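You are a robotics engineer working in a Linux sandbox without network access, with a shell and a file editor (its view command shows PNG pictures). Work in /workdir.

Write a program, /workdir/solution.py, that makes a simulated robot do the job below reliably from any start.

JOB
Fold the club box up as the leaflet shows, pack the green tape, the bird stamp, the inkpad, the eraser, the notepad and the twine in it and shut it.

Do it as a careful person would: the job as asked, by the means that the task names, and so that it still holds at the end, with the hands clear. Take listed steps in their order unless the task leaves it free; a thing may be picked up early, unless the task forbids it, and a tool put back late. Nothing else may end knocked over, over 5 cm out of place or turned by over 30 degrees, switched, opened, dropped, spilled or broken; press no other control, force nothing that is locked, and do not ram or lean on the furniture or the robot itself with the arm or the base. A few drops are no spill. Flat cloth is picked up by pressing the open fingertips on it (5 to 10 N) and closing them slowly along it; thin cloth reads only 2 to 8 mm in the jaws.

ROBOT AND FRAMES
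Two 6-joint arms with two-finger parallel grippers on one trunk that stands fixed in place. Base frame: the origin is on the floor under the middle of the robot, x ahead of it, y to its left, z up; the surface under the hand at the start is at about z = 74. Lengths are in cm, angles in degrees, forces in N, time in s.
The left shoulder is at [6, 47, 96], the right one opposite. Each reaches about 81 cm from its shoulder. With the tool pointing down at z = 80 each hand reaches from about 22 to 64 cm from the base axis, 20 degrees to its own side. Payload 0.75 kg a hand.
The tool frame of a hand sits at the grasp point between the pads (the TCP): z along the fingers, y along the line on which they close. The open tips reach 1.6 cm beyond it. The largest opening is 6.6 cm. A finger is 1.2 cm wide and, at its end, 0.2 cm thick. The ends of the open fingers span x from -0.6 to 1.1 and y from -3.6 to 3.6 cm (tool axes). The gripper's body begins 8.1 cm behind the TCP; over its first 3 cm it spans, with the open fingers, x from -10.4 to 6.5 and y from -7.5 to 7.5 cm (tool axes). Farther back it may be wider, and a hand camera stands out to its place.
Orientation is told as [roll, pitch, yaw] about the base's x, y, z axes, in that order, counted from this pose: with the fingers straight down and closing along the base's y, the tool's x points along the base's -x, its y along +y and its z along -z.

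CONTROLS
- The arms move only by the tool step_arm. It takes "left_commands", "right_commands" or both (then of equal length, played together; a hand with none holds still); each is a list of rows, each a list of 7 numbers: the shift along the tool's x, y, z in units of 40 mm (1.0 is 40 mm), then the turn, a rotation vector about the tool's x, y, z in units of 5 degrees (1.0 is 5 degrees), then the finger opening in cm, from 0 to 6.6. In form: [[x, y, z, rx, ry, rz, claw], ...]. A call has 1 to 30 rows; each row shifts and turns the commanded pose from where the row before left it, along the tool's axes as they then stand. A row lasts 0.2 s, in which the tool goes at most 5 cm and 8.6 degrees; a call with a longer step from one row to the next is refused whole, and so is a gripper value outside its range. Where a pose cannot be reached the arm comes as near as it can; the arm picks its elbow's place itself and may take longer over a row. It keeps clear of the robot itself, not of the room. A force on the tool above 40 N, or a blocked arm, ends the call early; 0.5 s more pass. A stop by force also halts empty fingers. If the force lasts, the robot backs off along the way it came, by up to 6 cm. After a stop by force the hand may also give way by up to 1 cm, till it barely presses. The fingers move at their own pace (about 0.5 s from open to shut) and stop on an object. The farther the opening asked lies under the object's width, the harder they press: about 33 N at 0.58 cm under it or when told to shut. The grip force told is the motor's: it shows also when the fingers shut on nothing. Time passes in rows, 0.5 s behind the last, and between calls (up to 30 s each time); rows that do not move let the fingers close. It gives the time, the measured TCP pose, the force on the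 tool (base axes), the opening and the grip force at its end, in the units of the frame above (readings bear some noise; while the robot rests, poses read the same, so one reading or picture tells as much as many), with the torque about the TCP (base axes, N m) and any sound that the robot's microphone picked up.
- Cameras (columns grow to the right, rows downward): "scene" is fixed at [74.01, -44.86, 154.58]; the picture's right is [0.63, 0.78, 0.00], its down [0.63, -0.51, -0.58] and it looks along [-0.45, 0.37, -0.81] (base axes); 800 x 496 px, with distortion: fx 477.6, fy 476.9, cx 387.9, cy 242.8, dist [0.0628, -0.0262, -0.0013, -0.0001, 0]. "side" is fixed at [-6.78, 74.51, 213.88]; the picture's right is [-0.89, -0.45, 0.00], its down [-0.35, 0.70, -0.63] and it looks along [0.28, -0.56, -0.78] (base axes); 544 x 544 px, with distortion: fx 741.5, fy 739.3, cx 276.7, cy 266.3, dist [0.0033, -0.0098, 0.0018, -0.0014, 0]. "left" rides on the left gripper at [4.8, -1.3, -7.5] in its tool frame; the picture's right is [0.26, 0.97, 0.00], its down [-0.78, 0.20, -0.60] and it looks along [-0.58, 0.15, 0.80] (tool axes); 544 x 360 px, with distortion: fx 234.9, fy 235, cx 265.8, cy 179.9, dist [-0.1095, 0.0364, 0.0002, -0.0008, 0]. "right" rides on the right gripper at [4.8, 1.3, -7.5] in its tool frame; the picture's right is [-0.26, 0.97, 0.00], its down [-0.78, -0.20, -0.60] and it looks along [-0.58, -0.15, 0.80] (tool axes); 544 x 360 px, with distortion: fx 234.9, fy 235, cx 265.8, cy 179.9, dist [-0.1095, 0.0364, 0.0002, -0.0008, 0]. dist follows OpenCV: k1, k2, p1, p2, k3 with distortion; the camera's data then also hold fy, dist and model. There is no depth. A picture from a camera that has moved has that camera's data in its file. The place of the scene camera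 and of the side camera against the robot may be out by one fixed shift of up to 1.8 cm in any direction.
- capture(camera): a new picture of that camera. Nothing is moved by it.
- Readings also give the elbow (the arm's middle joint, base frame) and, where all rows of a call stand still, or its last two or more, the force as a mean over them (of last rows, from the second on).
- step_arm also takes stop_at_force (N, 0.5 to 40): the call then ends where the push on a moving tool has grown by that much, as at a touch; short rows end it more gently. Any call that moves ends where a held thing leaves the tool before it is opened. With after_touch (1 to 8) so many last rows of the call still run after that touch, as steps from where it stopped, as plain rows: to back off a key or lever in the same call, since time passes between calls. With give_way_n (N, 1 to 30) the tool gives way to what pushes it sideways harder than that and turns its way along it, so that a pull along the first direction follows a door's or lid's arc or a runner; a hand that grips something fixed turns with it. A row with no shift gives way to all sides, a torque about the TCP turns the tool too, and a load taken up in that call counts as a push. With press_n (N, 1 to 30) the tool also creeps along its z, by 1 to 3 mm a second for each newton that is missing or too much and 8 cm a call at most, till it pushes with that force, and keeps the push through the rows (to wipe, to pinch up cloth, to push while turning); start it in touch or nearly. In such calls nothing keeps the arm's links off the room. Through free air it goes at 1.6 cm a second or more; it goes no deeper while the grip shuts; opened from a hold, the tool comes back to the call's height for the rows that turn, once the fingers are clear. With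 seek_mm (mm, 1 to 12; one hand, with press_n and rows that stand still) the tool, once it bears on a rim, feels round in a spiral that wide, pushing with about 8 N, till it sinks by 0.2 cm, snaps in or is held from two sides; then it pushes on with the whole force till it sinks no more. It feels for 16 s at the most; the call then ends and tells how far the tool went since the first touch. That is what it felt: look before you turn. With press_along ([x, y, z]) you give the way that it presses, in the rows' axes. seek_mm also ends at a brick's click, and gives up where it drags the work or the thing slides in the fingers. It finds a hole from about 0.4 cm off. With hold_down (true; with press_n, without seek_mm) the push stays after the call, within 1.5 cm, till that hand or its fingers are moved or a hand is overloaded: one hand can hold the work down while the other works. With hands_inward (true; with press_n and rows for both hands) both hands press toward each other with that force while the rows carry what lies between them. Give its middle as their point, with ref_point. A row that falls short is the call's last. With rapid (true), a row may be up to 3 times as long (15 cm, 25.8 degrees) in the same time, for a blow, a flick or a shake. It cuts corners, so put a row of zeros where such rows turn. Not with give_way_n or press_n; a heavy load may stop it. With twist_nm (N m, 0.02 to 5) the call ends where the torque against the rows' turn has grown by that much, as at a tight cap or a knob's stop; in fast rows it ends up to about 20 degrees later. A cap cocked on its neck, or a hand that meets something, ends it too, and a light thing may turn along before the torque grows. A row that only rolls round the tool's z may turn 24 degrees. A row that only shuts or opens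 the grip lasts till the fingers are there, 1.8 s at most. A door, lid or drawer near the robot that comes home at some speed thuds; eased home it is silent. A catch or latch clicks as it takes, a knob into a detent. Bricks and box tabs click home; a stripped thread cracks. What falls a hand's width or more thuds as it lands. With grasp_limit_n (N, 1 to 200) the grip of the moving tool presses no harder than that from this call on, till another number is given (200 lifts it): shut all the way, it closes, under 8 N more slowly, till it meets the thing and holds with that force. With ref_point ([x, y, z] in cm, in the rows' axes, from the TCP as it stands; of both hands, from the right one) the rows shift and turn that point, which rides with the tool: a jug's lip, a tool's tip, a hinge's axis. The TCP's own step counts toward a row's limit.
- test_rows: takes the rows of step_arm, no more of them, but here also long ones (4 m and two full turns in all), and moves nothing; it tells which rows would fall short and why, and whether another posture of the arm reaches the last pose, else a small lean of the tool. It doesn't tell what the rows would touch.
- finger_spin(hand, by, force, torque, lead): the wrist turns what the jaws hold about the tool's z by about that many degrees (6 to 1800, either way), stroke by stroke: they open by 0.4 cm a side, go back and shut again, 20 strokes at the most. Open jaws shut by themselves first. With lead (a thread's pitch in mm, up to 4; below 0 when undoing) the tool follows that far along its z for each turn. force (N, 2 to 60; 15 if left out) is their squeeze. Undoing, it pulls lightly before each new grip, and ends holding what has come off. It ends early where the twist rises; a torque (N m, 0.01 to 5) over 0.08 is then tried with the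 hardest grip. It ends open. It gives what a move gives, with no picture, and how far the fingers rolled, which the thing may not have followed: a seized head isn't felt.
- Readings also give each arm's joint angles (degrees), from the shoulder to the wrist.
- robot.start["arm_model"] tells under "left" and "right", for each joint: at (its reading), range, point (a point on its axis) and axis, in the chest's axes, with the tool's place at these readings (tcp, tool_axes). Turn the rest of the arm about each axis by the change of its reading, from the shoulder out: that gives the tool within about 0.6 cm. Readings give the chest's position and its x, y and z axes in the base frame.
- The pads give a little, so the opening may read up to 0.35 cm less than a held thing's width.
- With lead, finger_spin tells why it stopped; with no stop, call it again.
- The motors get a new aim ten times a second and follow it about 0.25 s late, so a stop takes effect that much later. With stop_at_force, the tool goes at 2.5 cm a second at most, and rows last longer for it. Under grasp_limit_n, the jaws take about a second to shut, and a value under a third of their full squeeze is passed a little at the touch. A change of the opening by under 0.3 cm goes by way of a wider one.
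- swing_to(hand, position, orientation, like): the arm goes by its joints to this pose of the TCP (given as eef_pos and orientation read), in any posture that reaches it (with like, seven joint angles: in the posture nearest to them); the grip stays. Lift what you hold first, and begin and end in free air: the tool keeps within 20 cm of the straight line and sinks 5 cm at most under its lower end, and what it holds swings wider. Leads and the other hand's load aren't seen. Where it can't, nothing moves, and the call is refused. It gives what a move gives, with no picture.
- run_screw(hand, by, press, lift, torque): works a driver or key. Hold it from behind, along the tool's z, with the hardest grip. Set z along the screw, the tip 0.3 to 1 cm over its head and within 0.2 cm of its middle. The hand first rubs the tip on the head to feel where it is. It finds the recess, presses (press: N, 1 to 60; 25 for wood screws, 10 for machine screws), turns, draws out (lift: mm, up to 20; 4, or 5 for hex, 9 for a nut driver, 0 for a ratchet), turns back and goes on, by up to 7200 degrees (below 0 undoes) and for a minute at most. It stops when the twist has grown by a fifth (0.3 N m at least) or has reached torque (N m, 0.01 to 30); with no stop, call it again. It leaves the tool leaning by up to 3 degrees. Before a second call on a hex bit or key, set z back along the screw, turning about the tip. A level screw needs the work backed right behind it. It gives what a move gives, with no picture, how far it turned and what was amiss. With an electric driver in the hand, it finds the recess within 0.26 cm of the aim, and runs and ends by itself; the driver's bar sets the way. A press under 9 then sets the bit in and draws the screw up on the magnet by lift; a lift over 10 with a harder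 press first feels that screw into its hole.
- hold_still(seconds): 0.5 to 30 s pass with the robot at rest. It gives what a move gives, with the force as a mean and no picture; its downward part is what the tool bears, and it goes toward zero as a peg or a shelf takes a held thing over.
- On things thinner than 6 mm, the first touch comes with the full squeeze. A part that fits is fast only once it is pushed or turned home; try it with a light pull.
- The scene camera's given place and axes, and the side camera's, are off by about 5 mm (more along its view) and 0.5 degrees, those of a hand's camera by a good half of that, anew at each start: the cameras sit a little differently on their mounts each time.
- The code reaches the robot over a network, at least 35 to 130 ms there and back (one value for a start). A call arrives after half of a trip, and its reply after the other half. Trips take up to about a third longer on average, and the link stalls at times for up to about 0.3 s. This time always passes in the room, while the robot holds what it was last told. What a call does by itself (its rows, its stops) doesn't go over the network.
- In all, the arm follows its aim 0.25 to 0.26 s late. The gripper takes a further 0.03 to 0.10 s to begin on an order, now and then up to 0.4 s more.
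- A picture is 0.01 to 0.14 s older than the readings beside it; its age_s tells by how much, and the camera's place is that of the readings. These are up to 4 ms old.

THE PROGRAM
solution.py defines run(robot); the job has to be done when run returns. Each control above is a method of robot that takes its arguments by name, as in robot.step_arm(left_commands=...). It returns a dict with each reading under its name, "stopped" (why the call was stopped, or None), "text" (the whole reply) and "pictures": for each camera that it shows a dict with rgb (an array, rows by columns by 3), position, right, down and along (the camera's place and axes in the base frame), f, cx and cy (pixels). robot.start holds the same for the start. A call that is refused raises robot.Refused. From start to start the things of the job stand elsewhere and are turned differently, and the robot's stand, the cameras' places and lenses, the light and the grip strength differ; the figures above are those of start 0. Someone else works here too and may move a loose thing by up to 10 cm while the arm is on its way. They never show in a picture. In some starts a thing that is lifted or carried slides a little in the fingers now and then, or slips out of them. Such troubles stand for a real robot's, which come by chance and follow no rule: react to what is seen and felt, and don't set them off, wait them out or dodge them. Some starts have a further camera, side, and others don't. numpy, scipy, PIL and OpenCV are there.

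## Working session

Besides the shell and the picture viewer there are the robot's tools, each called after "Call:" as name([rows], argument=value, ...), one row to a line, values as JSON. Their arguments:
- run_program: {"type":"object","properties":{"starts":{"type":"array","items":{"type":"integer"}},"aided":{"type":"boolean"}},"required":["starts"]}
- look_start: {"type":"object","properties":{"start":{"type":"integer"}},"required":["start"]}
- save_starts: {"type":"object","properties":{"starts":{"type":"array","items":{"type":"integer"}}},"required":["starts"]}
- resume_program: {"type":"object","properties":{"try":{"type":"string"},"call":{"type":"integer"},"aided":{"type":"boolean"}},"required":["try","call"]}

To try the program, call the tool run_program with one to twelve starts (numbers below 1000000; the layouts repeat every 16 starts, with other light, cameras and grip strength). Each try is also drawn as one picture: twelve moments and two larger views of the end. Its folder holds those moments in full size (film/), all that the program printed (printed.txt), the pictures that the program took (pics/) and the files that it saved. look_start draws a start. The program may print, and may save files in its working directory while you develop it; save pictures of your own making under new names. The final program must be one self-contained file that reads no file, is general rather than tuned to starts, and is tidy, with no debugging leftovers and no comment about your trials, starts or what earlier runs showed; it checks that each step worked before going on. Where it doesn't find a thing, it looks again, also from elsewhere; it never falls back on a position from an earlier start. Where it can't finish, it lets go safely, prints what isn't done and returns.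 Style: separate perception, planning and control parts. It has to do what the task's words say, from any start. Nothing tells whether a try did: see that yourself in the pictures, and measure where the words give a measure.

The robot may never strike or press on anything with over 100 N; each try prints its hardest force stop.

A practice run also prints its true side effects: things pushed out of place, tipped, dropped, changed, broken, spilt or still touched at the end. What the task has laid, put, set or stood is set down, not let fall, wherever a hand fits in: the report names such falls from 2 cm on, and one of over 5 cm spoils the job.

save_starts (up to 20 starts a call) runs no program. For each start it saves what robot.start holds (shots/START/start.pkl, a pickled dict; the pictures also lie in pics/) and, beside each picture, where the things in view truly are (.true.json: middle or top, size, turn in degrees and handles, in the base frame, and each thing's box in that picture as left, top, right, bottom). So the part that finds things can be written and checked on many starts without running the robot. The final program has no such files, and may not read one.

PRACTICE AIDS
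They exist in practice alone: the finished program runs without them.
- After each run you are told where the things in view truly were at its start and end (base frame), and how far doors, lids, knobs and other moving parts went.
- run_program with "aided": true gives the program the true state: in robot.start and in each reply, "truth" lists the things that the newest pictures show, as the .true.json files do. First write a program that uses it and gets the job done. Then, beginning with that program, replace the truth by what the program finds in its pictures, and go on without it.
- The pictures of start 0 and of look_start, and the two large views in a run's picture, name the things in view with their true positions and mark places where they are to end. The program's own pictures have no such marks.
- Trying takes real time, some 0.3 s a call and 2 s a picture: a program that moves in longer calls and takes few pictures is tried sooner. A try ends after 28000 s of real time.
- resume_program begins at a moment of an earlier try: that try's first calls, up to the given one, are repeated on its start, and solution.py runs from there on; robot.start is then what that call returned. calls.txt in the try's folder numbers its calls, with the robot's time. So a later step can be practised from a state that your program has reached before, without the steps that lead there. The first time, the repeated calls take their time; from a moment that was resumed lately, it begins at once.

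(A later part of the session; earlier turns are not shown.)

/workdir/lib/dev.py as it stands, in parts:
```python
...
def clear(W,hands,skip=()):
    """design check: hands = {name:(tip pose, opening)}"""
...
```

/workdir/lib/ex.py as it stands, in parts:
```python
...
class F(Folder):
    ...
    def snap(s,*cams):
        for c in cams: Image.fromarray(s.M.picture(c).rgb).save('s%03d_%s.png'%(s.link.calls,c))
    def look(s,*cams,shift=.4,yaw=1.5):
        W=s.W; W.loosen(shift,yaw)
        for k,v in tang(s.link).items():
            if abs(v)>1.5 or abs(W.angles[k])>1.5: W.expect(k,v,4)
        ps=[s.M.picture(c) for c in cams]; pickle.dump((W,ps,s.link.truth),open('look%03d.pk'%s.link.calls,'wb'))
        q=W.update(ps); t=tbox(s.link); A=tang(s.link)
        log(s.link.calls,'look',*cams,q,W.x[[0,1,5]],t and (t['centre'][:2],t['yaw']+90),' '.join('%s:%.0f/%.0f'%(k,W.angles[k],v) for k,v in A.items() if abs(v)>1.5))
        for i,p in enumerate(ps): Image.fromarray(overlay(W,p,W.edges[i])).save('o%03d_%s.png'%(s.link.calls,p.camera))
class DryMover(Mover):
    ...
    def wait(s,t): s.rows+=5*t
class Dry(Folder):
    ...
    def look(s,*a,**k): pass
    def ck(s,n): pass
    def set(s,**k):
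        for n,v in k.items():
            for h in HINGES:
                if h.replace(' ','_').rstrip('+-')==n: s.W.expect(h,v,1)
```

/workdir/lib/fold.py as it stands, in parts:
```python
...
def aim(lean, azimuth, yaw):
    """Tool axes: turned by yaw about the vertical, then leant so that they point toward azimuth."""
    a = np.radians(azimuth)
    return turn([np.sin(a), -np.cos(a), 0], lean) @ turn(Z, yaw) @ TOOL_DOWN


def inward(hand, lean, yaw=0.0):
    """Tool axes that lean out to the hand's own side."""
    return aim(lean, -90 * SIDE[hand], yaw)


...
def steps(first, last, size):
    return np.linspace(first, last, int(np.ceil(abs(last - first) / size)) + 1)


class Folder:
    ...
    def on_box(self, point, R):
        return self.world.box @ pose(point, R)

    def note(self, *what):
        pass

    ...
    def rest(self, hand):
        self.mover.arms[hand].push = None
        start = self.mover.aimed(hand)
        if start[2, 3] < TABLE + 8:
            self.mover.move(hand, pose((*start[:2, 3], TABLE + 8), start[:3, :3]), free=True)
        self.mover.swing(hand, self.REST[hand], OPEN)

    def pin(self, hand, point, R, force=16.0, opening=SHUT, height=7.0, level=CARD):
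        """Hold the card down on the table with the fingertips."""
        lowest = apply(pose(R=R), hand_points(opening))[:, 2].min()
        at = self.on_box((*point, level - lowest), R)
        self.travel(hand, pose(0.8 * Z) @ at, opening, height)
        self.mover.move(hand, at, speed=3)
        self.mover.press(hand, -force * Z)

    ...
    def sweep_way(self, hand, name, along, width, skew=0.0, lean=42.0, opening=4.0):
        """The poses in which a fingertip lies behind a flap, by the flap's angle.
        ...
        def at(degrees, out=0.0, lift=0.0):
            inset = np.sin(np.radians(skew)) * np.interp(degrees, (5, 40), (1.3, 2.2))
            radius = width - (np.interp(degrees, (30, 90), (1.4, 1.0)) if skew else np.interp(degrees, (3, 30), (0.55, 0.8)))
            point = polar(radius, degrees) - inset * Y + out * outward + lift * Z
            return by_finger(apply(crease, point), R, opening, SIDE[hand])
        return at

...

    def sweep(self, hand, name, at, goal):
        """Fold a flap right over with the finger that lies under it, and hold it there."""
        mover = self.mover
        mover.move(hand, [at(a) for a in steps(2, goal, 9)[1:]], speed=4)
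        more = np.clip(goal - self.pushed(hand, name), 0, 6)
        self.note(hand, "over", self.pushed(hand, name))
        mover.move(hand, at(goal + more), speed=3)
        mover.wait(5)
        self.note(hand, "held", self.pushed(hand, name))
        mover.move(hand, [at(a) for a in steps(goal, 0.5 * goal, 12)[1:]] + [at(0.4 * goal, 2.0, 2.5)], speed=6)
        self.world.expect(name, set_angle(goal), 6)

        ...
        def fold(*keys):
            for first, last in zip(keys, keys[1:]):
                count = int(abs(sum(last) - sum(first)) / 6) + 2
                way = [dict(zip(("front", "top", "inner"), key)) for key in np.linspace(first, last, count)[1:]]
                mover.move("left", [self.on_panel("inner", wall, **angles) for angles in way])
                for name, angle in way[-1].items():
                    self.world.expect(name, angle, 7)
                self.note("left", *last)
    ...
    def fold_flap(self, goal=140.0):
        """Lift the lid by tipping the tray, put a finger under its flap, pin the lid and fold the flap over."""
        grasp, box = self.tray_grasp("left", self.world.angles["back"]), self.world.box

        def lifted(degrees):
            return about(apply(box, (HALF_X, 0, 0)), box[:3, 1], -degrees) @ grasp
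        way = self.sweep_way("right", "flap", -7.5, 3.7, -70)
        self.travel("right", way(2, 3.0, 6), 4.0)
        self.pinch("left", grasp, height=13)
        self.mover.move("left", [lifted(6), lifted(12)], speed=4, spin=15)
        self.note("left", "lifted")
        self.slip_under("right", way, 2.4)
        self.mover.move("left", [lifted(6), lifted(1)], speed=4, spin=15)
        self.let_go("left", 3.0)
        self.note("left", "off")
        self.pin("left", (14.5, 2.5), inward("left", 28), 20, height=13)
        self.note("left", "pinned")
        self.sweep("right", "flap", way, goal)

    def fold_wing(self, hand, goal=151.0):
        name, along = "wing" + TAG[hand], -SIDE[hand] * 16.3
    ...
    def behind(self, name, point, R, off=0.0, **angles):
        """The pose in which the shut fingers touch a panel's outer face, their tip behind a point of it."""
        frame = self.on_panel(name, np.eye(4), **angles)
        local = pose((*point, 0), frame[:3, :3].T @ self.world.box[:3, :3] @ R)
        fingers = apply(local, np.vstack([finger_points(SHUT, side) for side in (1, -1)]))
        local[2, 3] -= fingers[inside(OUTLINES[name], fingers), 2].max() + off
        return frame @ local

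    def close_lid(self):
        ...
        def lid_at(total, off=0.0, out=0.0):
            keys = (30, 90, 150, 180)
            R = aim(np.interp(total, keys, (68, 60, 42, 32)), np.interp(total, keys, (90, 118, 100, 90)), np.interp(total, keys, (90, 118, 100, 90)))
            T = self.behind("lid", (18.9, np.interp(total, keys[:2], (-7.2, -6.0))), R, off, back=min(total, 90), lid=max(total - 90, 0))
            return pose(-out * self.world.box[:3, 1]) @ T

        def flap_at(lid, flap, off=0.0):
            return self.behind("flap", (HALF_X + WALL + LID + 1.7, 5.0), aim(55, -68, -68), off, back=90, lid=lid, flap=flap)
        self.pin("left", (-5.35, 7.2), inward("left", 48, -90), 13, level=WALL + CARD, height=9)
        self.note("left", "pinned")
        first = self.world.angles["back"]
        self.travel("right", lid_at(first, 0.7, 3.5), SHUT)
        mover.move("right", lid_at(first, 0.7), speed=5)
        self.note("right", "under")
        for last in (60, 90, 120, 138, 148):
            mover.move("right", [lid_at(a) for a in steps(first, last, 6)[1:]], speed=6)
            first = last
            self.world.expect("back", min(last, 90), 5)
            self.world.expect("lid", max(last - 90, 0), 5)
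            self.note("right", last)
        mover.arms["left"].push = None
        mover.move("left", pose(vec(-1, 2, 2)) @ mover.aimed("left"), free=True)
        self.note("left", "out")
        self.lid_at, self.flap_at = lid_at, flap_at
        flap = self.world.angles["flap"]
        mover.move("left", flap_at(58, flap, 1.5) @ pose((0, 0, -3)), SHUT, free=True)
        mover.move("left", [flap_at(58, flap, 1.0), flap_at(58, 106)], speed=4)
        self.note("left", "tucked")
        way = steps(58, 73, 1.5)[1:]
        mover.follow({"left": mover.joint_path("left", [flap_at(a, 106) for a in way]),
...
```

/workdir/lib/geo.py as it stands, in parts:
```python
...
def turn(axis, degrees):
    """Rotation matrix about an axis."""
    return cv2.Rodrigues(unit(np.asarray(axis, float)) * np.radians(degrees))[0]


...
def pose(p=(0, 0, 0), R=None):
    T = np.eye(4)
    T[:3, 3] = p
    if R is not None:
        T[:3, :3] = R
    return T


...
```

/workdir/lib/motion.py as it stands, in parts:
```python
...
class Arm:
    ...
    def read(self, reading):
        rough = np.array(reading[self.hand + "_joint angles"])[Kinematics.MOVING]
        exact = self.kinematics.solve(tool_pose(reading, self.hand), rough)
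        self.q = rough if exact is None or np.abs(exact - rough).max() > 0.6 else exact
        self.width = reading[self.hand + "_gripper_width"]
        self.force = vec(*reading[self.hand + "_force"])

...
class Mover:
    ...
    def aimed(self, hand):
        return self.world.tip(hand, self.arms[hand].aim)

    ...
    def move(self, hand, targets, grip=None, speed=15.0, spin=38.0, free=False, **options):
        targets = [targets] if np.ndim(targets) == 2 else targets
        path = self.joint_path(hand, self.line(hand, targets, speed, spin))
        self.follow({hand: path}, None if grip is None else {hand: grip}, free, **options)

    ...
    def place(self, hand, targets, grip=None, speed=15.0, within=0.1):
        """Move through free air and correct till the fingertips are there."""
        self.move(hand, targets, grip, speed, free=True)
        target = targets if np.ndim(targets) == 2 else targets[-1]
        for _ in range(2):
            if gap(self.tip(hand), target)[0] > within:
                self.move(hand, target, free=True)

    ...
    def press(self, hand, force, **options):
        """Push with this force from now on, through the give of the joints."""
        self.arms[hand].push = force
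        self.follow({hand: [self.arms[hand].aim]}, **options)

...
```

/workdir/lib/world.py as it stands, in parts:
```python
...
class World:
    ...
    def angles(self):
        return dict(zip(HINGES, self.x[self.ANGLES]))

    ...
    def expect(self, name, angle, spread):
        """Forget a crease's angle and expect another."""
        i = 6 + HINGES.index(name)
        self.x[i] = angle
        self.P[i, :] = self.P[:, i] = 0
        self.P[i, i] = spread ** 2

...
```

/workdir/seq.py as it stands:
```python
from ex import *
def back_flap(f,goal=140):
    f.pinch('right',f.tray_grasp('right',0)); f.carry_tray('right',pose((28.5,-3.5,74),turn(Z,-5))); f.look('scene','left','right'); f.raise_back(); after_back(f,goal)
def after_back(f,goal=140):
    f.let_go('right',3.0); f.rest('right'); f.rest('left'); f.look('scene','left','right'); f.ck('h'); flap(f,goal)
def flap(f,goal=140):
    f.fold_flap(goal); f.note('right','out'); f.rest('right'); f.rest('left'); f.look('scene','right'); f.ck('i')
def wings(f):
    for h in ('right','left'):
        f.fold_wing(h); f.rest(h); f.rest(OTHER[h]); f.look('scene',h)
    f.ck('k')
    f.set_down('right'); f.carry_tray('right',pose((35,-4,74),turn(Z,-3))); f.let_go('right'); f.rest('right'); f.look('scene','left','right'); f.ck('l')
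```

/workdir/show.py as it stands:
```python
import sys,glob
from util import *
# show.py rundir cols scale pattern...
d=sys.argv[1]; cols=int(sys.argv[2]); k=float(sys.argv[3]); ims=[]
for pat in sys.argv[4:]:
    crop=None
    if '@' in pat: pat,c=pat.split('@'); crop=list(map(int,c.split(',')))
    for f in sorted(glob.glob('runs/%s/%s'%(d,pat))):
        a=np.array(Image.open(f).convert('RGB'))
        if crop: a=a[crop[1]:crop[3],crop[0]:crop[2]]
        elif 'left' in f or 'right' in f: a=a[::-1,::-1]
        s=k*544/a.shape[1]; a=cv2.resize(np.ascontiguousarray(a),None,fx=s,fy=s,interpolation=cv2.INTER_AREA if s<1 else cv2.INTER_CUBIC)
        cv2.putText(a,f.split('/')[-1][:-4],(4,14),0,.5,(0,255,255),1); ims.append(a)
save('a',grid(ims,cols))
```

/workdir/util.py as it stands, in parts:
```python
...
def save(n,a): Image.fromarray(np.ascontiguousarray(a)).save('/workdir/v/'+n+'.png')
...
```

```bash
cd /workdir && cat runs/039*/log.txt | sed 's/np.float64//g; s/\(\.[0-9]\)[0-9]\{5,\}/\1/g'
```

```text
{'front': (90.6), 'top': (81.0), 'inner': (97.5), 'back': (44.9), 'lid': (0.0), 'flap': (78.1), 'side+': (89.0), 'front ear+': (89.3), 'back ear+': (85.7), 'wing+': (-0.0), 'side-': (91.7), 'front ear-': (89.5), 'back ear-': (87.4), 'wing-': (0.0)}
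367 pressed r [16.38 -9.56  0.22] F [ 2  3 21] w 6.55 0.1 | [29.5, -3.4, 78.1] -6.0 44 back ear-=87 flap=74 back=44 side-=89 side+=89
368 squeezed r [16.39 -9.68  0.19] F [ 1  1 28] w 6.17 8.6 | [29.4, -3.7, 78.1] -6.0 44 
370 lifted r [16.36 -9.3   1.12] F [ 0 -3 22] w 5.55 9.6 | [29.4, -3.7, 78.1] -6.0 44 wing-=27 back ear+=86
386 under r [ 16.49 -10.6    1.57] F [-5 -4  3] w 4.0 0.3 | [29.5, -3.8, 78.1] -6.0 44 wing-=10
387 over 151.89 r [16.65 -4.74  2.87] F [-6 -7  5] w 4.0 0.5 | [29.5, -3.8, 78.1] -6.0 44 wing-=153
389 held 153.83 r [16.71 -4.55  2.87] F [-3 -5  5] w 4.0 0.3 | [29.5, -3.8, 78.1] -6.0 44 wing-=155
396 look scene right 0.88 [27.76 -3.67 -5.77] ([29.4, -3.7], -6.0) side+:89/89 side-:91/89 back ear+:85/86
401 pressed l [16.26  9.5   0.2 ] F [-4  4 23] w 6.6 0.0 | [29.5, -3.8, 78.0] -6.0 43 wing-=91
402 squeezed l [16.27  9.52  0.19] F [ 4 -3 28] w 6.28 8.9 | [29.6, -3.7, 78.0] -6.0 43 
404 lifted l [16.27  9.21  1.12] F [ 0 -1 24] w 5.88 10.0 | [29.6, -3.6, 78.0] -6.0 43 wing+=31
420 under l [16.45 10.5   1.47] F [-7  5  2] w 4.0 0.0 | [29.5, -3.8, 78.0] -6.0 43 wing+=12
421 over 150.11 l [16.61  4.95  2.85] F [-9  9  5] w 4.03 0.3 | [29.5, -3.8, 78.0] -6.0 43 wing+=152
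423 held 152.31 l [16.68  4.78  2.84] F [-7  6  5] w 4.0 0.4 | [29.5, -3.8, 78.0] -6.0 43 
430 look scene left 0.9 [27.7  -3.74 -6.5 ] ([29.4, -3.8], -7.0) side+:89/89 side-:92/89 back ear+:84/86
CK k 430
438 pinched r [ 4.25 -8.94  6.02] F [ 0  0 -1] w 0.17 32.7 | [29.3, -3.8, 78.1] -6.0 43 top=81 inner=98 front=89
439 tipped -4 r [ 0.27 -8.83  3.06] F [-2 -1 18] w 0.2 32.7 | [27.6, -3.5, 74.1] -7.0  
440 carried r [ 0.22 -8.92  3.27] F [-6 -6  8] w 0.17 33.6 | [34.5, -3.8, 74.4] -3.0 2 
447 look scene left right 0.85 [34.6  -4.07 -2.77] ([34.5, -3.8], -3.0) side+:86/89 front ear+:89/90 wing+:90/90 side-:93/89
CK l 447
{'front': (90.9), 'top': (82.4), 'inner': (97.4), 'back': (42.5), 'lid': (0.0), 'flap': (77.3), 'side+': (86.4), 'front ear+': (89.2), 'back ear+': (84.5), 'wing+': (89.8), 'side-': (93.3), 'front ear-': (89.5), 'back ear-': (86.8), 'wing-': (95.2)}
453 pinned l [-5.48  7.19  4.95] F [ 0 -3 18] w 0.0 25.7 | [34.7, -3.8, 74.2] -3.0  front ear+=90 wing+=90
458 under r [17.66 -6.97  6.9 ] F [-7 -4  3] w 0.0 25.0 | [34.7, -3.8, 74.2] -3.0 1 
459 60 r [14.2  -6.83 10.45] F [ 9  3 -6] w 0.0 24.6 | [34.8, -3.8, 74.3] -2.0 2 
460 90 r [ 6.52 -6.32 13.36] F [ 7  2 -4] w 0.0 25.0 | [35.0, -3.6, 74.5] -1.0 4 lid=5
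461 120 r [ 2.23 -6.33 12.99] F [8 3 0] w 0.0 25.1 | [35.0, -3.7, 74.8] -1.0 7 
462 138 r [-0.04 -6.2  11.42] F [ 6  4 -1] w 0.0 24.3 | [35.0, -3.7, 74.8] -1.0 7 lid=42
463 148 r [-0.94 -6.08 10.26] F [ 7  3 -2] w 0.0 25.1 | [35.0, -3.7, 74.8] -2.0 7 lid=53
464 out l [-6.52  9.07  7.06] F [ 4 -5 -3] w 0.0 26.6 | [27.7, -0.4, 74.2] -38.0  lid=25
466 tucked l [-3.93  5.24  8.05] F [-5  3  2] w 0.0 25.5 | [27.7, -0.5, 74.1] -38.0  
467 in r [-2.27 -6.17  7.66] F [1 0 2] w 0.0 24.4 | [27.7, -0.4, 74.2] -38.0  lid=27
468 away l [-7.46  8.21  9.41] F [ 5 -4 -5] w 0.0 25.4 | [27.7, -0.4, 74.1] -38.0  
469 82 r [-2.62 -6.16  6.32] F [1 0 2] w 0.0 25.0 | [27.8, -0.1, 74.1] -39.0  back=62
470 90 r [-2.66 -6.12  5.04] F [-3 -5  2] w 0.0 24.5 | [27.9, 0.4, 74.1] -42.0  
472 pressed r [-3.45 -6.99  3.66] F [ 1 -1  2] w 0.0 25.0 | [28.0, 0.5, 74.1] -44.0  back=59
473 off r [-2.85 -6.06  9.43] F [ 3  2 -4] w 0.0 24.8 | [28.2, 1.3, 74.2] -46.0  
479 look scene left right 0.13 [34.03 -4.08 -3.61] ([28.4, 0.6], -56.0) top:82/82 side+:89/89 front:87/89 inner:97/97
```

```bash
cd /workdir && python - <<'E'
s=open('lib/fold.py').read()
a=s.index('        mover.arms["left"].push = None\n        mover.move("left", pose(vec(-1, 2, 2))')
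s=s[:a]+'''        self.lid_at = lid_at
        for last in (156, 162, 168, 174, 181):
            mover.move("right", lid_at(last), speed=3)
            self.world.expect("lid", last - 90, 5)
            self.note("right", last)
        mover.press("right", -15 * Z)
        mover.wait(6)
        self.note("right", "pressed")
        mover.arms["right"].push = None
        mover.move("right", pose(Z) @ lid_at(180), speed=2)
        self.note("right", "eased")
        mover.move("right", pose(4 * Z) @ lid_at(180), speed=3)
        self.note("right", "off")
'''
a=s.index('        def flap_at('); b=s.index('        self.pin("left", (-5.35')
s=s[:a]+s[b:]
s=s.replace('''self.pin("left", (-5.35, 7.2), inward("left", 48, -90), 13''','''self.pin("left", (-5.35, 7.6), aim(48, -62, -62), 18''')
s=s.replace('''        self.note("left", "pinned")
        self.sweep("right", "flap", way, goal)''','''        self.note("left", "pinned")
        self.world.expect("flap", 14, 6)
        self.look("scene", "left", "right")
        self.sweep("right", "flap", self.sweep_way("right", "flap", -7.5, 3.7, -70), goal, 14)''').replace('self.pin("left", (14.5, 2.5), inward("left", 28), 20, height=13)','self.pin("left", (14.2, 3.0), inward("left", 28), 22, height=13)')
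s=s.replace("def sweep(self, hand, name, at, goal):","def sweep(self, hand, name, at, goal, first=2):").replace("steps(2, goal, 9)[1:]]","steps(first, goal, 9)[1:]]")
s=s.replace("lift * Z\n            return by_finger","lift * Z\n            point[2] += np.interp(degrees, (120, 170), (0, 0.3))\n            return by_finger")
open('lib/fold.py','w').write(s)
s=open('seq.py').read().replace("pose((35,-4,74)","pose((37,-4,74)")
open('seq.py','w').write(s)
E
cat > t14.py <<'E'
import sys; sys.path[:0]=['lib']
from seq import *
f=Dry(pose((37,-4,74),turn(Z,-3))); f.set(side=89,front_ear=90,back_ear=87,front=90,top=81,inner=99,back=42,wing=90,flap=98); f.rest('left'); f.rest('right'); f.M.worst={}
f.note=lambda *a:0; f.close_lid()
L=f.on_box((-5.35, 7.6, 5.0), aim(48,-62,-62))
for t in (42,90,138,148,158,165,172,180):
    f.set(back=min(t,90),lid=max(t-90,0)); print(t,clear(f.W,{'left':(L,0),'right':(f.lid_at(t),0)},('front','top','inner','front ear+')))
E
python t14.py
cat > solution.py <<'E'
import sys; sys.path[:0]=['/workdir/lib','/workdir']
from seq import *
@guard
def run(robot):
    f=F(robot,'037_start5/h')
    flap(f,172); log(f.W.angles['flap'])
    if f.W.angles['flap']<80: return
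    wings(f)
    f.close_lid(); f.rest('right'); f.snap('scene','right'); f.ck('m'); f.rest('left'); f.M.wait(5); f.look('scene','left','right')
E
```

```text
42 l reach 35 plat 4.0 low 4.64 body 6.6 side+:0.6 | r reach 51 plat 29.6 low 5.36 body 5.4 lid:0.2 flap:0.7 wing-:0.1 | hands 26.1
90 l reach 35 plat 4.0 low 4.64 body 6.6 side+:0.6 | r reach 49 plat 24.0 low 12.70 body 12.7 lid:0.0 flap:0.1 wing-:0.4 | hands 19.1
138 l reach 35 plat 4.0 low 4.64 body 6.6 side+:0.6 | r reach 40 plat 14.8 low 10.41 body 12.8 lid:0.0 flap:0.8 wing-:0.7 | hands 14.9
148 l reach 35 plat 4.0 low 4.64 body 6.6 side+:0.6 | r reach 39 plat 13.1 low 9.27 body 12.2 lid:0.0 | hands 14.1
158 l reach 35 plat 4.0 low 4.64 body 6.6 flap:0.3 side+:0.6 | r reach 38 plat 11.5 low 7.95 body 11.5 lid:0.0 | hands 12.5
165 l reach 35 plat 4.0 low 4.64 body 6.6 lid:0.4 flap:0.4 side+:0.6 | r reach 38 plat 10.6 low 6.95 body 10.9 lid:0.0 | hands 11.5
172 l reach 35 plat 4.0 low 4.64 body 6.6 lid:0.3 flap:0.3 side+:0.6 | r reach 38 plat 9.7 low 5.89 body 10.2 lid:0.0 | hands 10.5
180 l reach 35 plat 4.0 low 4.64 body 6.6 lid:0.6 flap:0.6 side+:0.6 | r reach 38 plat 9.0 low 4.65 body 9.4 lid:0.0 | hands 9.7
```

Call:
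resume_program(try="037_start5", call=326, aided=true)

```text
start 5: the program ran to its end; ended at 793 s after 153 calls; force stops 0; side effects: none; picture: runs/040_start5/film.png
truly, at the start (base frame, cm): club box middle [34.8, -8.9, 74.1], turned -97.0 degrees; green tape middle [51.4, 9.8, 74.9], turned 176.0 degrees; club box inside top [34.9, -8.9, 74.3], turned -97.0 degrees; bird stamp middle [48.2, -32.4, 75.0], turned -174.0 degrees; inkpad middle [33.7, -33.4, 74.9], turned -136.0 degrees; eraser middle [32.4, 21.2, 74.8], turned -60.0 degrees; notepad middle [61.3, 8.1, 74.8], turned -108.0 degrees; twine middle [30.8, -27.5, 75.0], turned -108.0 degrees; club box left side middle [36.1, 2.4, 74.1], turned to 0.0 degrees (shut 90.0, open 0.0); club box left front ear middle [28.0, 3.4, 74.1], turned to -0.0 degrees (shut 90.0, open 0.0); club box right back ear middle [41.2, -21.2, 74.1], turned to 0.0 degrees (shut 90.0, open 0.0); club box left back ear middle [43.9, 1.5, 74.1], turned to 0.0 degrees (shut 90.0, open 0.0); club box right lid wing middle [49.0, -21.0, 74.1], turned to 0.0 degrees (shut 90.0, open 0.0); club box right side middle [33.4, -20.3, 74.1], turned to 0.0 degrees (shut 90.0, open 0.0); club box front wall middle [26.9, -8.0, 74.1], turned to -0.0 degrees (shut 90.0, open 0.0); club box wall top middle [24.3, -7.7, 74.1], turned to -0.0 degrees (shut 90.0, open 0.0)
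truly, at the end (base frame, cm): club box middle [36.0, -4.6, 74.1], turned -97.0 degrees; green tape middle [51.4, 9.8, 74.9], turned 176.0 degrees; club box inside top [36.2, -4.6, 74.3], turned -97.0 degrees; bird stamp middle [48.2, -32.4, 75.0], turned -174.0 degrees; inkpad middle [33.7, -33.4, 74.9], turned -136.0 degrees; eraser middle [32.4, 21.2, 74.8], turned -60.0 degrees; notepad middle [61.3, 8.1, 74.8], turned -108.0 degrees; twine middle [30.8, -27.5, 75.0], turned -108.0 degrees; purple bead middle [34.9, 31.3, 76.1], turned -90.0 degrees; gold spacer middle [39.9, 31.3, 75.7], turned -90.0 degrees; end ball middle [34.9, 36.0, 76.0], turned -90.0 degrees; club box right lid wing middle [41.6, -14.0, 82.9], turned to 88.2 degrees (shut 90.0, open 0.0); club box left side middle [37.1, 4.5, 76.4], turned to 89.7 degrees (shut 90.0, open 0.0); dotted bead middle [44.9, 31.3, 76.2], turned -90.0 degrees; club box left lid wing middle [43.7, 3.3, 82.9], turned to 89.0 degrees (shut 90.0, open 0.0); bead board middle [39.9, 36.0, 74.9], turned -90.0 degrees
truly, parts that move: club box left side turns from 90 (shut) to 0 (open) degrees: 0 at the start, 0 to 89.7 on the way, 89.7 at the end; club box left front ear turns from 90 (shut) to 0 (open) degrees: -0 at the start, -0 to -0 on the way, -0 at the end; club box right back ear turns from 90 (shut) to 0 (open) degrees: 0 at the start, 0 to 89.2 on the way, 89.2 at the end; club box left back ear turns from 90 (shut) to 0 (open) degrees: 0 at the start, 0 to 86.6 on the way, 86.6 at the end; club box right lid wing turns from 90 (shut) to 0 (open) degrees: 0 at the start, 0 to 150.9 on the way, 88.2 at the end; club box right side turns from 90 (shut) to 0 (open) degrees: 0 at the start, 0 to 89.7 on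 the way, 89.7 at the end; club box front wall turns from 90 (shut) to 0 (open) degrees: -0 at the start, -0 to 90.5 on the way, 89.4 at the end; club box wall top turns from 90 (shut) to 0 (open) degrees: -0 at the start, -0 to 94.7 on the way, 94.1 at the end
```

```bash
cd /workdir && cat runs/040*/log.txt | cut -c1-170
```

```text
338 pinched l [4.28 9.27 5.77] F [ 1 -2  0] w 0.17 33.2 | [30.2, -3.9, 78.3] -5.0 46 side+=89 back ear+=86 inner=98 top=81 front=89 back=46
339 lifted l [3.12 9.12 5.38] F [ 7 -8  0] w 0.17 33.0 | [29.4, -4.0, 77.4] -5.0 35 back=45
343 under r [22.35 -5.08  1.65] F [-7 -6  3] w 3.98 0.2 | [29.3, -3.9, 77.4] -5.0 34 
346 off l [ 5.26  9.39 10.38] F [-2  2 -3] w 2.98 0.1 | [29.8, -3.9, 78.0] -6.0 43 
352 pinned l [13.93  3.22  0.25] F [ 12 -10  21] w 0.0 25.4 | [29.7, -3.6, 78.1] -5.0 44 flap=11 back ear-=87
355 look scene left right 0.9 [28.17 -3.45 -5.14] ([29.7, -3.6], -5.0) flap:10/11 back:44/44 back ear+:86/86 back ear-:87/87 side+:89/89 top:84/81
356 over 156.31 r [17.88 -4.08  2.75] F [ 3 -2  7] w 3.95 0.1 | [29.6, -3.5, 78.1] -5.0 44 flap=155 side-=89
358 held 169.1 r [17.67 -4.04  2.19] F [ 0 -1  5] w 3.98 0.1 | [29.6, -3.5, 78.1] -5.0 44 flap=168
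359 out r [21.56 -5.88  6.15] F [ 0  0 -5] w 3.98 0.1 | [29.6, -3.5, 78.1] -5.0 44 flap=98
365 look scene right 0.91 [27.89 -3.33 -5.45] ([29.5, -3.4], -5.0) side+:89/89 side-:91/89 back ear+:86/86
CK i 365
102.56
369 pressed r [16.23 -9.47  0.23] F [ 7  7 14] w 6.5 0.1 | [29.5, -3.4, 78.1] -5.0 44 
370 squeezed r [16.18 -9.58  0.2 ] F [ 3  2 20] w 5.8 8.9 | [29.3, -3.8, 78.1] -5.0 44 
372 lifted r [16.18 -9.31  1.12] F [-6 -7 22] w 5.55 9.7 | [29.3, -3.8, 78.1] -5.0 44 wing-=30
387 under r [ 16.39 -10.53   1.56] F [-5 -3  4] w 4.0 0.1 | [29.3, -3.7, 78.0] -5.0 43 wing-=11
388 over 150.84 r [16.5  -4.87  2.86] F [-4 -8  5] w 4.0 0.5 | [29.3, -3.7, 78.0] -5.0 43 wing-=149
390 held 151.85 r [16.54 -4.75  2.88] F [-3 -5  4] w 4.0 0.4 | [29.3, -3.7, 78.0] -5.0 43 wing-=151
397 look scene right 0.88 [27.6  -3.19 -5.04] ([29.1, -3.4], -5.0) side+:89/89 side-:91/89 back ear+:85/86
402 pressed l [16.24  9.42  0.21] F [ 4 -3 22] w 6.55 0.3 | [29.2, -3.5, 78.0] -5.0 43 back=43 wing-=88
403 squeezed l [16.23  9.54  0.19] F [ 9 -8 30] w 6.15 8.8 | [29.2, -3.2, 78.0] -5.0 43 
405 lifted l [16.19  9.27  1.12] F [-6  6 23] w 5.8 8.9 | [29.2, -3.2, 78.0] -5.0 43 wing+=30
421 under l [16.49 10.51  1.6 ] F [-8  5  3] w 4.0 0.1 | [29.2, -3.4, 78.0] -5.0 43 wing+=11
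422 over 143.48 l [16.71  4.99  3.18] F [-7  9  5] w 4.03 1.4 | [29.2, -3.4, 78.0] -5.0 43 wing+=144
424 held 151.64 l [16.75  4.69  2.94] F [-5  6  4] w 4.0 0.6 | [29.1, -3.4, 78.0] -5.0 43 wing+=152
431 look scene left 0.93 [27.53 -3.34 -5.7 ] ([29.1, -3.5], -6.0) side+:88/89 side-:92/89 back ear+:85/85
CK k 431
437 pinched r [ 4.04 -9.25  5.67] F [7 6 1] w 0.17 32.5 | [28.9, -3.7, 78.0] -5.0 42 
438 tipped -4 r [ 0.28 -9.12  3.08] F [-3  1 11] w 0.2 32.7 | [27.1, -3.4, 74.3] -6.0 2 
439 carried r [ 0.29 -9.28  3.12] F [-5 -5  4] w 0.17 32.9 | [36.5, -4.2, 74.4] -3.0 2 
445 look scene left right 0.87 [36.68 -4.37 -3.01] ([36.6, -4.2], -3.0) side+:86/89 side-:94/89 wing+:89/89
CK l 445
451 pinned l [-5.5   7.43  5.06] F [ 0 -5 22] w 0.0 25.0 | [36.7, -4.4, 74.4] -3.0 2 wing+=89
456 under r [17.72 -7.01  6.78] F [-7 -3  3] w 0.0 23.7 | [36.7, -4.4, 74.4] -3.0 3 
457 60 r [14.29 -6.67 10.37] F [10  4 -5] w 0.0 23.1 | [36.7, -4.3, 74.4] -2.0 3 
458 90 r [ 6.41 -6.04 13.33] F [ 9  3 -4] w 0.0 23.6 | [36.8, -4.3, 74.5] -2.0 4 lid=5
459 120 r [ 2.23 -6.12 12.87] F [7 3 0] w 0.0 23.8 | [36.7, -4.3, 74.6] -2.0 5 lid=20
460 138 r [ 0.03 -6.07 11.43] F [8 3 0] w 0.0 23.4 | [36.7, -4.3, 74.7] -3.0 5 lid=40
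461 148 r [-0.92 -5.86 10.29] F [ 7  3 -2] w 0.0 23.4 | [36.7, -4.3, 74.6] -3.0 5 lid=51
462 156 r [-1.65 -5.94  9.17] F [ 7  4 -1] w 0.0 23.2 | [36.6, -4.4, 74.6] -3.0 5 lid=60
463 162 r [-2.09 -5.99  8.09] F [2 2 5] w 0.0 23.5 | [36.6, -4.4, 74.6] -3.0 5 lid=69
464 168 r [-1.7  -6.02  7.72] F [ 3 -3 16] w 0.0 23.5 | [36.4, -4.4, 74.1] -4.0  
465 174 r [-1.33 -5.98  7.6 ] F [  3 -11  25] w 0.0 23.7 | [36.4, -4.4, 74.1] -4.0  lid=75 flap=90 top=83
466 181 r [-1.1  -5.65  7.49] F [ -2 -16  26] w 0.0 23.7 | [36.4, -4.4, 74.1] -4.0  top=86 back ear-=89
468 pressed r [-1.14 -5.59  7.39] F [ 7 -4 37] w 0.0 23.3 | [36.4, -4.3, 74.1] -4.0  top=95
469 eased r [-1.85 -5.62  7.58] F [4 0 2] w 0.0 23.6 | [36.3, -4.4, 74.2] -5.0 1 lid=70 flap=97
470 off r [-2.78 -5.98  9.33] F [ 0  0 -4] w 0.0 23.6 | [36.1, -4.5, 74.3] -7.0 2 lid=63
CK m 473
479 look scene left right 0.72 [36.29 -4.68 -6.18] ([36.0, -4.6], -7.0) wing-:88/88 side+:87/90 wing+:89/89
```

```bash
cd /workdir && cat > solution.py <<'E'
import sys; sys.path[:0]=['/workdir/lib','/workdir']
from seq import *
@guard
def run(robot):
    for c in ('scene','left','right'):
        r=robot.capture(camera=c); Image.fromarray(r['pictures'][c]['rgb']).save('s_%s.png'%c)
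        for t in r['truth']:
            if 'club' in t['name']: log(c,{k:v for k,v in t.items() if k in('name','centre','size','now','tilt','yaw')})
E
```

```text
(no output)
```

Call:
resume_program(try="040_start5", call=464, aided=true)

```text
start 5: the program ran to its end; ended at 767 s after 3 calls; force stops 0; side effects: club box front is still touched; club box lid is still touched; picture: runs/041_start5/film.png
truly, at the start (base frame, cm): club box middle [34.8, -8.9, 74.1], turned -97.0 degrees; green tape middle [51.4, 9.8, 74.9], turned 176.0 degrees; club box inside top [34.9, -8.9, 74.3], turned -97.0 degrees; bird stamp middle [48.2, -32.4, 75.0], turned -174.0 degrees; inkpad middle [33.7, -33.4, 74.9], turned -136.0 degrees; eraser middle [32.4, 21.2, 74.8], turned -60.0 degrees; notepad middle [61.3, 8.1, 74.8], turned -108.0 degrees; twine middle [30.8, -27.5, 75.0], turned -108.0 degrees; club box left side middle [36.1, 2.4, 74.1], turned to 0.0 degrees (shut 90.0, open 0.0); club box left front ear middle [28.0, 3.4, 74.1], turned to -0.0 degrees (shut 90.0, open 0.0); club box right back ear middle [41.2, -21.2, 74.1], turned to 0.0 degrees (shut 90.0, open 0.0); club box left back ear middle [43.9, 1.5, 74.1], turned to 0.0 degrees (shut 90.0, open 0.0); club box right lid wing middle [49.0, -21.0, 74.1], turned to 0.0 degrees (shut 90.0, open 0.0); club box right side middle [33.4, -20.3, 74.1], turned to 0.0 degrees (shut 90.0, open 0.0); club box front wall middle [26.9, -8.0, 74.1], turned to -0.0 degrees (shut 90.0, open 0.0); club box wall top middle [24.3, -7.7, 74.1], turned to -0.0 degrees (shut 90.0, open 0.0)
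truly, at the end (base frame, cm): club box middle [36.4, -4.4, 74.1], turned -94.0 degrees; green tape middle [51.4, 9.8, 74.9], turned 176.0 degrees; club box inside top [36.6, -4.4, 74.3], turned -94.0 degrees; bird stamp middle [48.2, -32.4, 75.0], turned -174.0 degrees; inkpad middle [33.7, -33.4, 74.9], turned -136.0 degrees; eraser middle [32.4, 21.2, 74.8], turned -60.0 degrees; notepad middle [61.3, 8.1, 74.8], turned -108.0 degrees; twine middle [30.8, -27.5, 75.0], turned -108.0 degrees; club box left front ear middle [31.6, 2.3, 76.5], turned to 89.6 degrees (shut 90.0, open 0.0); club box right lid wing middle [35.8, -13.1, 79.0], turned to 88.4 degrees (shut 90.0, open 0.0); club box left lid wing middle [37.1, 4.3, 79.0], turned to 89.3 degrees (shut 90.0, open 0.0); club box left side middle [37.1, 4.8, 76.4], turned to 88.8 degrees (shut 90.0, open 0.0); club box right side middle [35.7, -13.6, 76.4], turned to 89.2 degrees (shut 90.0, open 0.0); club box lid middle [37.3, -4.5, 80.5], turned to 69.8 degrees (shut 90.0, open 0.0); club box right front ear middle [30.6, -10.3, 76.4], turned to 89.6 degrees (shut 90.0, open 0.0); club box lid flap middle [32.0, -4.1, 80.5], turned to 96.7 degrees (shut 90.0, open 0.0)
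truly, parts that move: club box left side turns from 90 (shut) to 0 (open) degrees: 0 at the start, 0 to 88.9 on the way, 88.8 at the end; club box left front ear turns from 90 (shut) to 0 (open) degrees: -0 at the start, -0 to 89.6 on the way, 89.6 at the end; club box right back ear turns from 90 (shut) to 0 (open) degrees: 0 at the start, 0 to 86.8 on the way, 86.4 at the end; club box left back ear turns from 90 (shut) to 0 (open) degrees: 0 at the start, 0 to 86.3 on the way, 86.3 at the end; club box right lid wing turns from 90 (shut) to 0 (open) degrees: 0 at the start, 0 to 150.9 on the way, 88.4 at the end; club box right side turns from 90 (shut) to 0 (open) degrees: 0 at the start, 0 to 89.2 on the way, 89.2 at the end; club box front wall turns from 90 (shut) to 0 (open) degrees: -0 at the start, -0 to 90.5 on the way, 89.4 at the end; club box wall top turns from 90 (shut) to 0 (open) degrees: -0 at the start, -0 to 81.5 on the way, 81.5 at the end
```

```bash
cd /workdir && cut -d' ' -f2- runs/041*/log.txt | sort -u | cut -c1-170;  python show.py 041_start5 2 1.7 's_left.png' 's_right.png' 's_scene.png@300,150,560,350'
```

```text
{'name': 'club box front wall', 'centre': [30.8, -4.0, 76.4], 'now': 89.4}
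{'name': 'club box inside', 'size': [15.6, 7.6], 'yaw': -94.0}
{'name': 'club box left front ear', 'centre': [31.6, 2.3, 76.5], 'now': 89.6}
{'name': 'club box left lid wing', 'centre': [37.1, 4.3, 79.0], 'now': 89.3}
{'name': 'club box left side', 'centre': [37.1, 4.8, 76.4], 'now': 88.8}
{'name': 'club box lid flap', 'centre': [32.0, -4.1, 80.5], 'now': 96.8}
{'name': 'club box lid', 'centre': [37.3, -4.5, 80.5], 'now': 69.8}
{'name': 'club box right front ear', 'centre': [30.6, -10.3, 76.4], 'now': 89.6}
{'name': 'club box right lid wing', 'centre': [35.8, -13.1, 79.0], 'now': 88.4}
{'name': 'club box right side', 'centre': [35.7, -13.6, 76.4], 'now': 89.2}
{'name': 'club box wall top', 'centre': [31.1, -4.0, 78.7], 'now': 81.5}
{'name': 'club box', 'centre': [36.4, -4.4, 74.1], 'size': [18.3, 11.3, 0.3], 'yaw': -94.0, 'tilt': 0}
```

View /workdir/v/a.png

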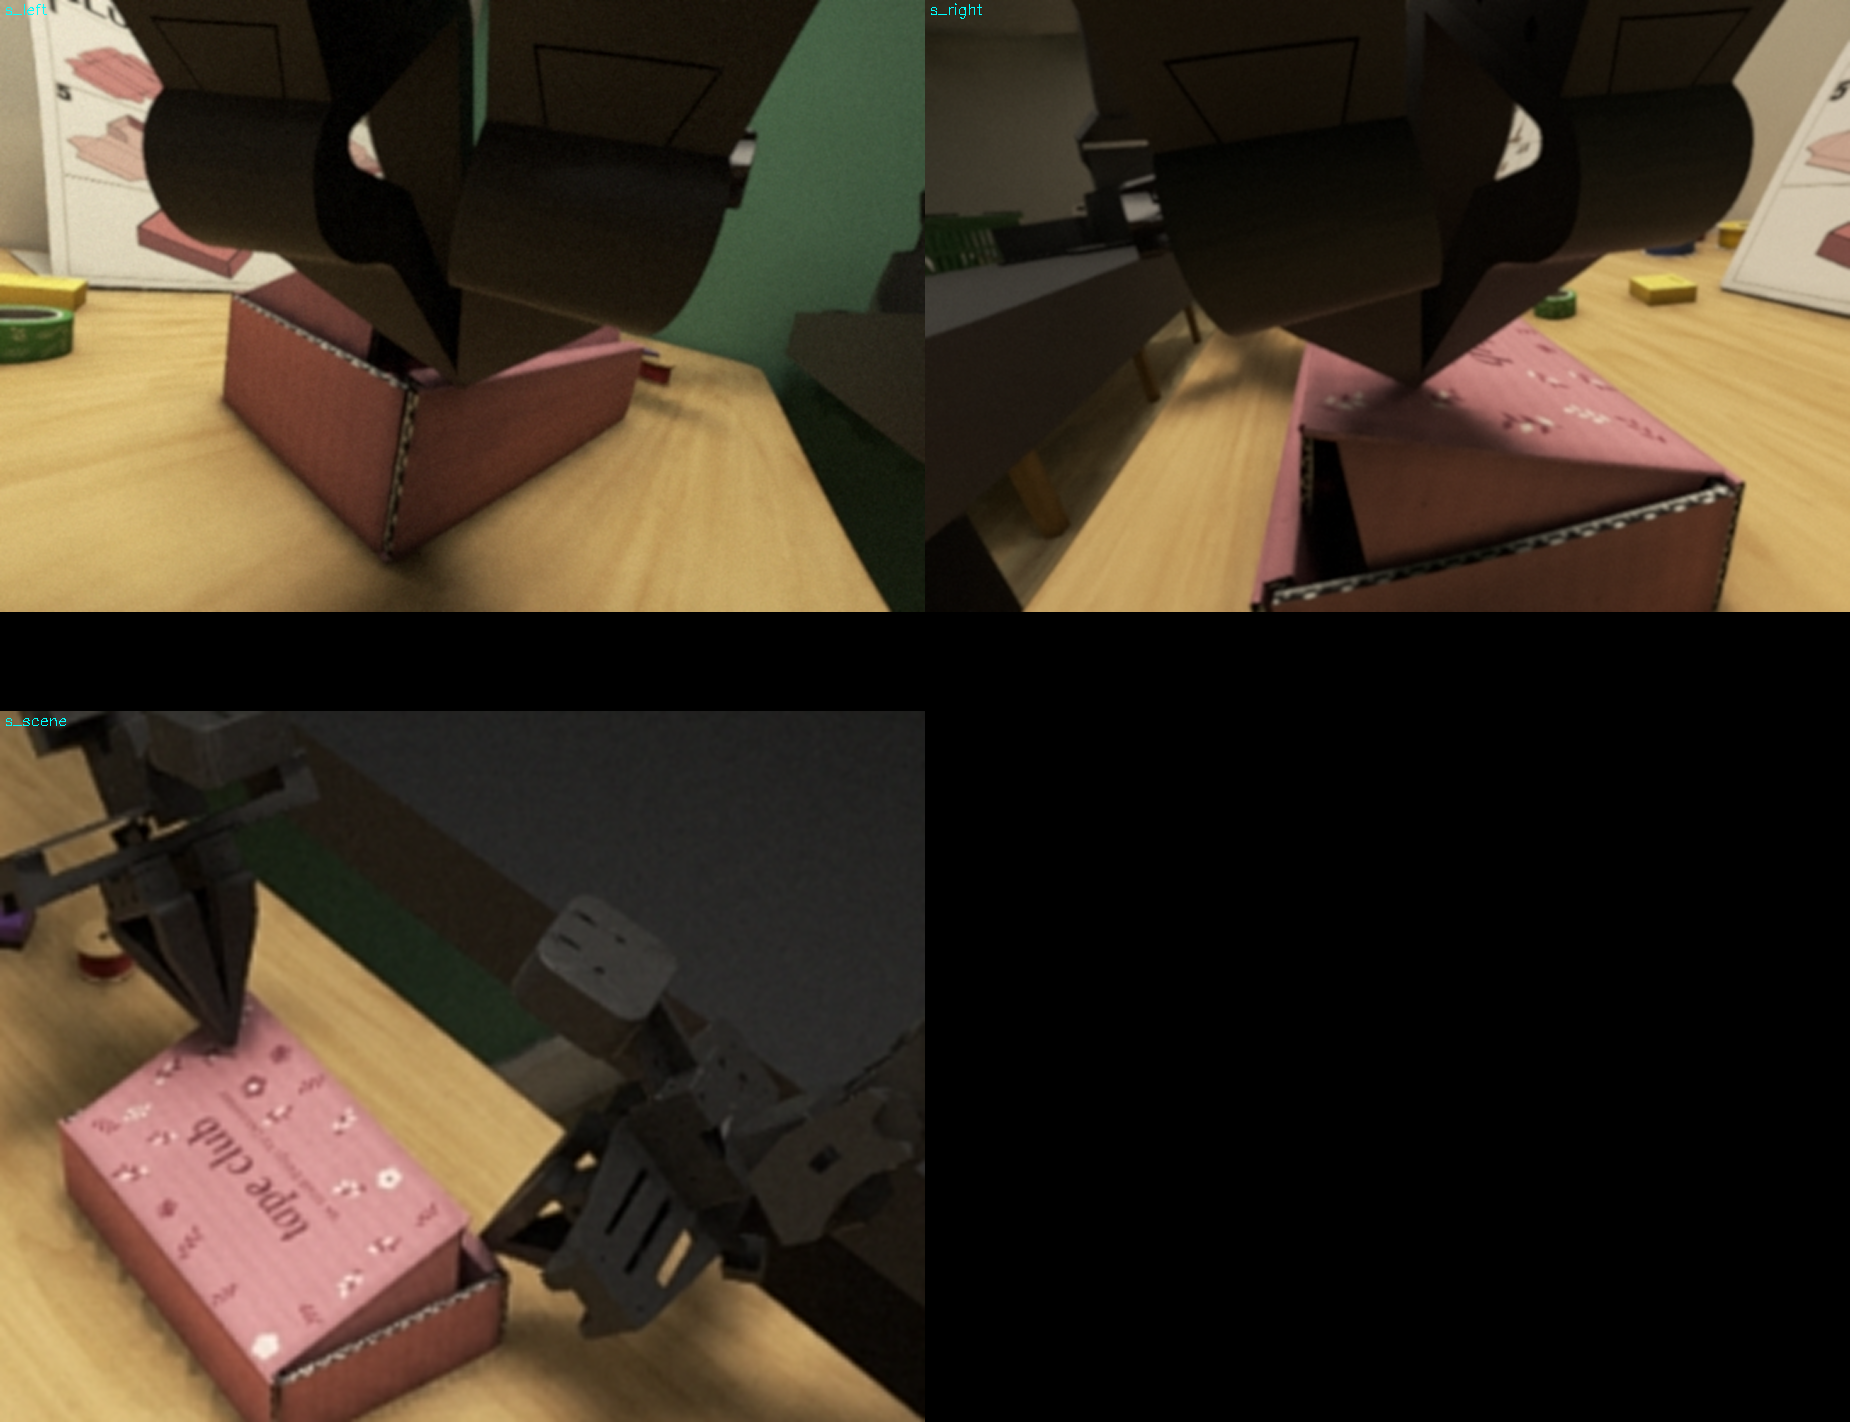

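```bash
cd /workdir && python - <<'E'
s=open('lib/fold.py').read()
a=s.index('        self.lid_at = lid_at')
s=s[:a]+'''        self.lid_at = lid_at

        def flap_at(lid, flap, off=0.0):
            return self.behind("flap", (HALF_X + WALL + LID + 1.8, 5.0), aim(52, -62, -62), off, back=90, lid=lid, flap=flap)
        mover.move("right", [lid_at(155), lid_at(162)], speed=3)
        self.world.expect("lid", 70, 5)
        self.note("right", "landed")
        mover.arms["left"].push = None
        mover.move("left", pose(vec(-0.4, 0, 1.0)) @ mover.aimed("left"), speed=2)
        self.note("left", "off")
        mover.place("left", flap_at(70, 85, 0.5), speed=4)
        mover.move("left", flap_at(70, 112), speed=2)
        self.note("left", "poked")
        mover.move("right", lid_at(166), speed=2)
        self.note("right", "in")
        mover.move("left", pose(Z) @ flap_at(72, 100, 1.5) @ pose((0, 0, -4)), free=True)
        for last in (174, 181):
            mover.move("right", lid_at(last), speed=3)
            self.world.expect("lid", last - 90, 5)
            self.note("right", last)
        mover.press("right", -12 * Z)
        mover.wait(6)
        self.note("right", "pressed")
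        mover.arms["right"].push = None
        mover.move("right", pose(Z) @ lid_at(180), speed=2)
        self.note("right", "eased")
        mover.move("right", pose(4 * Z) @ lid_at(180), speed=3)
        self.note("right", "off")
'''
s=s.replace("for last in (60, 90, 120, 138, 148):","for last in (90, 148):")
open('lib/fold.py','w').write(s)
E
cat > solution.py <<'E'
import sys; sys.path[:0]=['/workdir/lib','/workdir']
from seq import *
@guard
def run(robot):
    f=F(robot,'040_start5/l')
    f.close_lid(); f.rest('right'); f.rest('left'); f.M.wait(5); f.look('scene','left','right'); f.note('left','end'); f.ck('m')
E
```

```text
(no output)
```

Call:
resume_program(try="040_start5", call=445, aided=true)

```text
start 5: the program ran to its end; ended at 795 s after 33 calls; force stops 0; side effects: none; picture: runs/042_start5/film.png
truly, at the start (base frame, cm): club box middle [34.8, -8.9, 74.1], turned -97.0 degrees; green tape middle [51.4, 9.8, 74.9], turned 176.0 degrees; club box inside top [34.9, -8.9, 74.3], turned -97.0 degrees; bird stamp middle [48.2, -32.4, 75.0], turned -174.0 degrees; inkpad middle [33.7, -33.4, 74.9], turned -136.0 degrees; eraser middle [32.4, 21.2, 74.8], turned -60.0 degrees; notepad middle [61.3, 8.1, 74.8], turned -108.0 degrees; twine middle [30.8, -27.5, 75.0], turned -108.0 degrees; club box left side middle [36.1, 2.4, 74.1], turned to 0.0 degrees (shut 90.0, open 0.0); club box left front ear middle [28.0, 3.4, 74.1], turned to -0.0 degrees (shut 90.0, open 0.0); club box right back ear middle [41.2, -21.2, 74.1], turned to 0.0 degrees (shut 90.0, open 0.0); club box left back ear middle [43.9, 1.5, 74.1], turned to 0.0 degrees (shut 90.0, open 0.0); club box right lid wing middle [49.0, -21.0, 74.1],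 turned to 0.0 degrees (shut 90.0, open 0.0); club box right side middle [33.4, -20.3, 74.1], turned to 0.0 degrees (shut 90.0, open 0.0); club box front wall middle [26.9, -8.0, 74.1], turned to -0.0 degrees (shut 90.0, open 0.0); club box wall top middle [24.3, -7.7, 74.1], turned to -0.0 degrees (shut 90.0, open 0.0)
truly, at the end (base frame, cm): club box middle [31.1, -6.6, 74.1], turned -124.0 degrees; green tape middle [51.4, 9.8, 74.9], turned 176.0 degrees; club box inside top [31.2, -6.7, 74.3], turned -124.0 degrees; bird stamp middle [48.2, -32.4, 75.0], turned -174.0 degrees; inkpad middle [33.7, -33.4, 74.9], turned -136.0 degrees; eraser middle [32.4, 21.2, 74.8], turned -60.0 degrees; notepad middle [61.3, 8.1, 74.8], turned -108.0 degrees; twine middle [30.8, -27.5, 75.0], turned -108.0 degrees; club box right lid wing middle [31.5, -17.4, 82.9], turned to 87.7 degrees (shut 90.0, open 0.0); purple bead middle [34.9, 31.3, 76.1], turned -90.0 degrees; gold spacer middle [39.9, 31.3, 75.7], turned -90.0 degrees; end ball middle [34.9, 36.0, 76.0], turned -90.0 degrees; dotted bead middle [44.9, 31.3, 76.2], turned -90.0 degrees; club box right back ear middle [31.9, -15.1, 76.4], turned to 87.6 degrees (shut 90.0, open 0.0); club box lid flap middle [35.9, -9.8, 87.6], turned to 94.8 degrees (shut 90.0, open 0.0); club box lid middle [37.7, -11.0, 82.8], turned to 44.1 degrees (shut 90.0, open 0.0)
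truly, parts that move: club box left side turns from 90 (shut) to 0 (open) degrees: 0 at the start, 0 to 89.7 on the way, 89.7 at the end; club box left front ear turns from 90 (shut) to 0 (open) degrees: -0 at the start, -0 to -0 on the way, -0 at the end; club box right back ear turns from 90 (shut) to 0 (open) degrees: 0 at the start, 0 to 89.5 on the way, 87.6 at the end; club box left back ear turns from 90 (shut) to 0 (open) degrees: 0 at the start, 0 to 86.7 on the way, 86.7 at the end; club box right lid wing turns from 90 (shut) to 0 (open) degrees: 0 at the start, 0 to 150.9 on the way, 87.7 at the end; club box right side turns from 90 (shut) to 0 (open) degrees: 0 at the start, 0 to 89.7 on the way, 89.7 at the end; club box front wall turns from 90 (shut) to 0 (open) degrees: -0 at the start, -0 to 90 on the way, 89.4 at the end; club box wall top turns from 90 (shut) to 0 (open) degrees: -0 at the start, -0 to 95.1 on the way, 94.5 at the end
```

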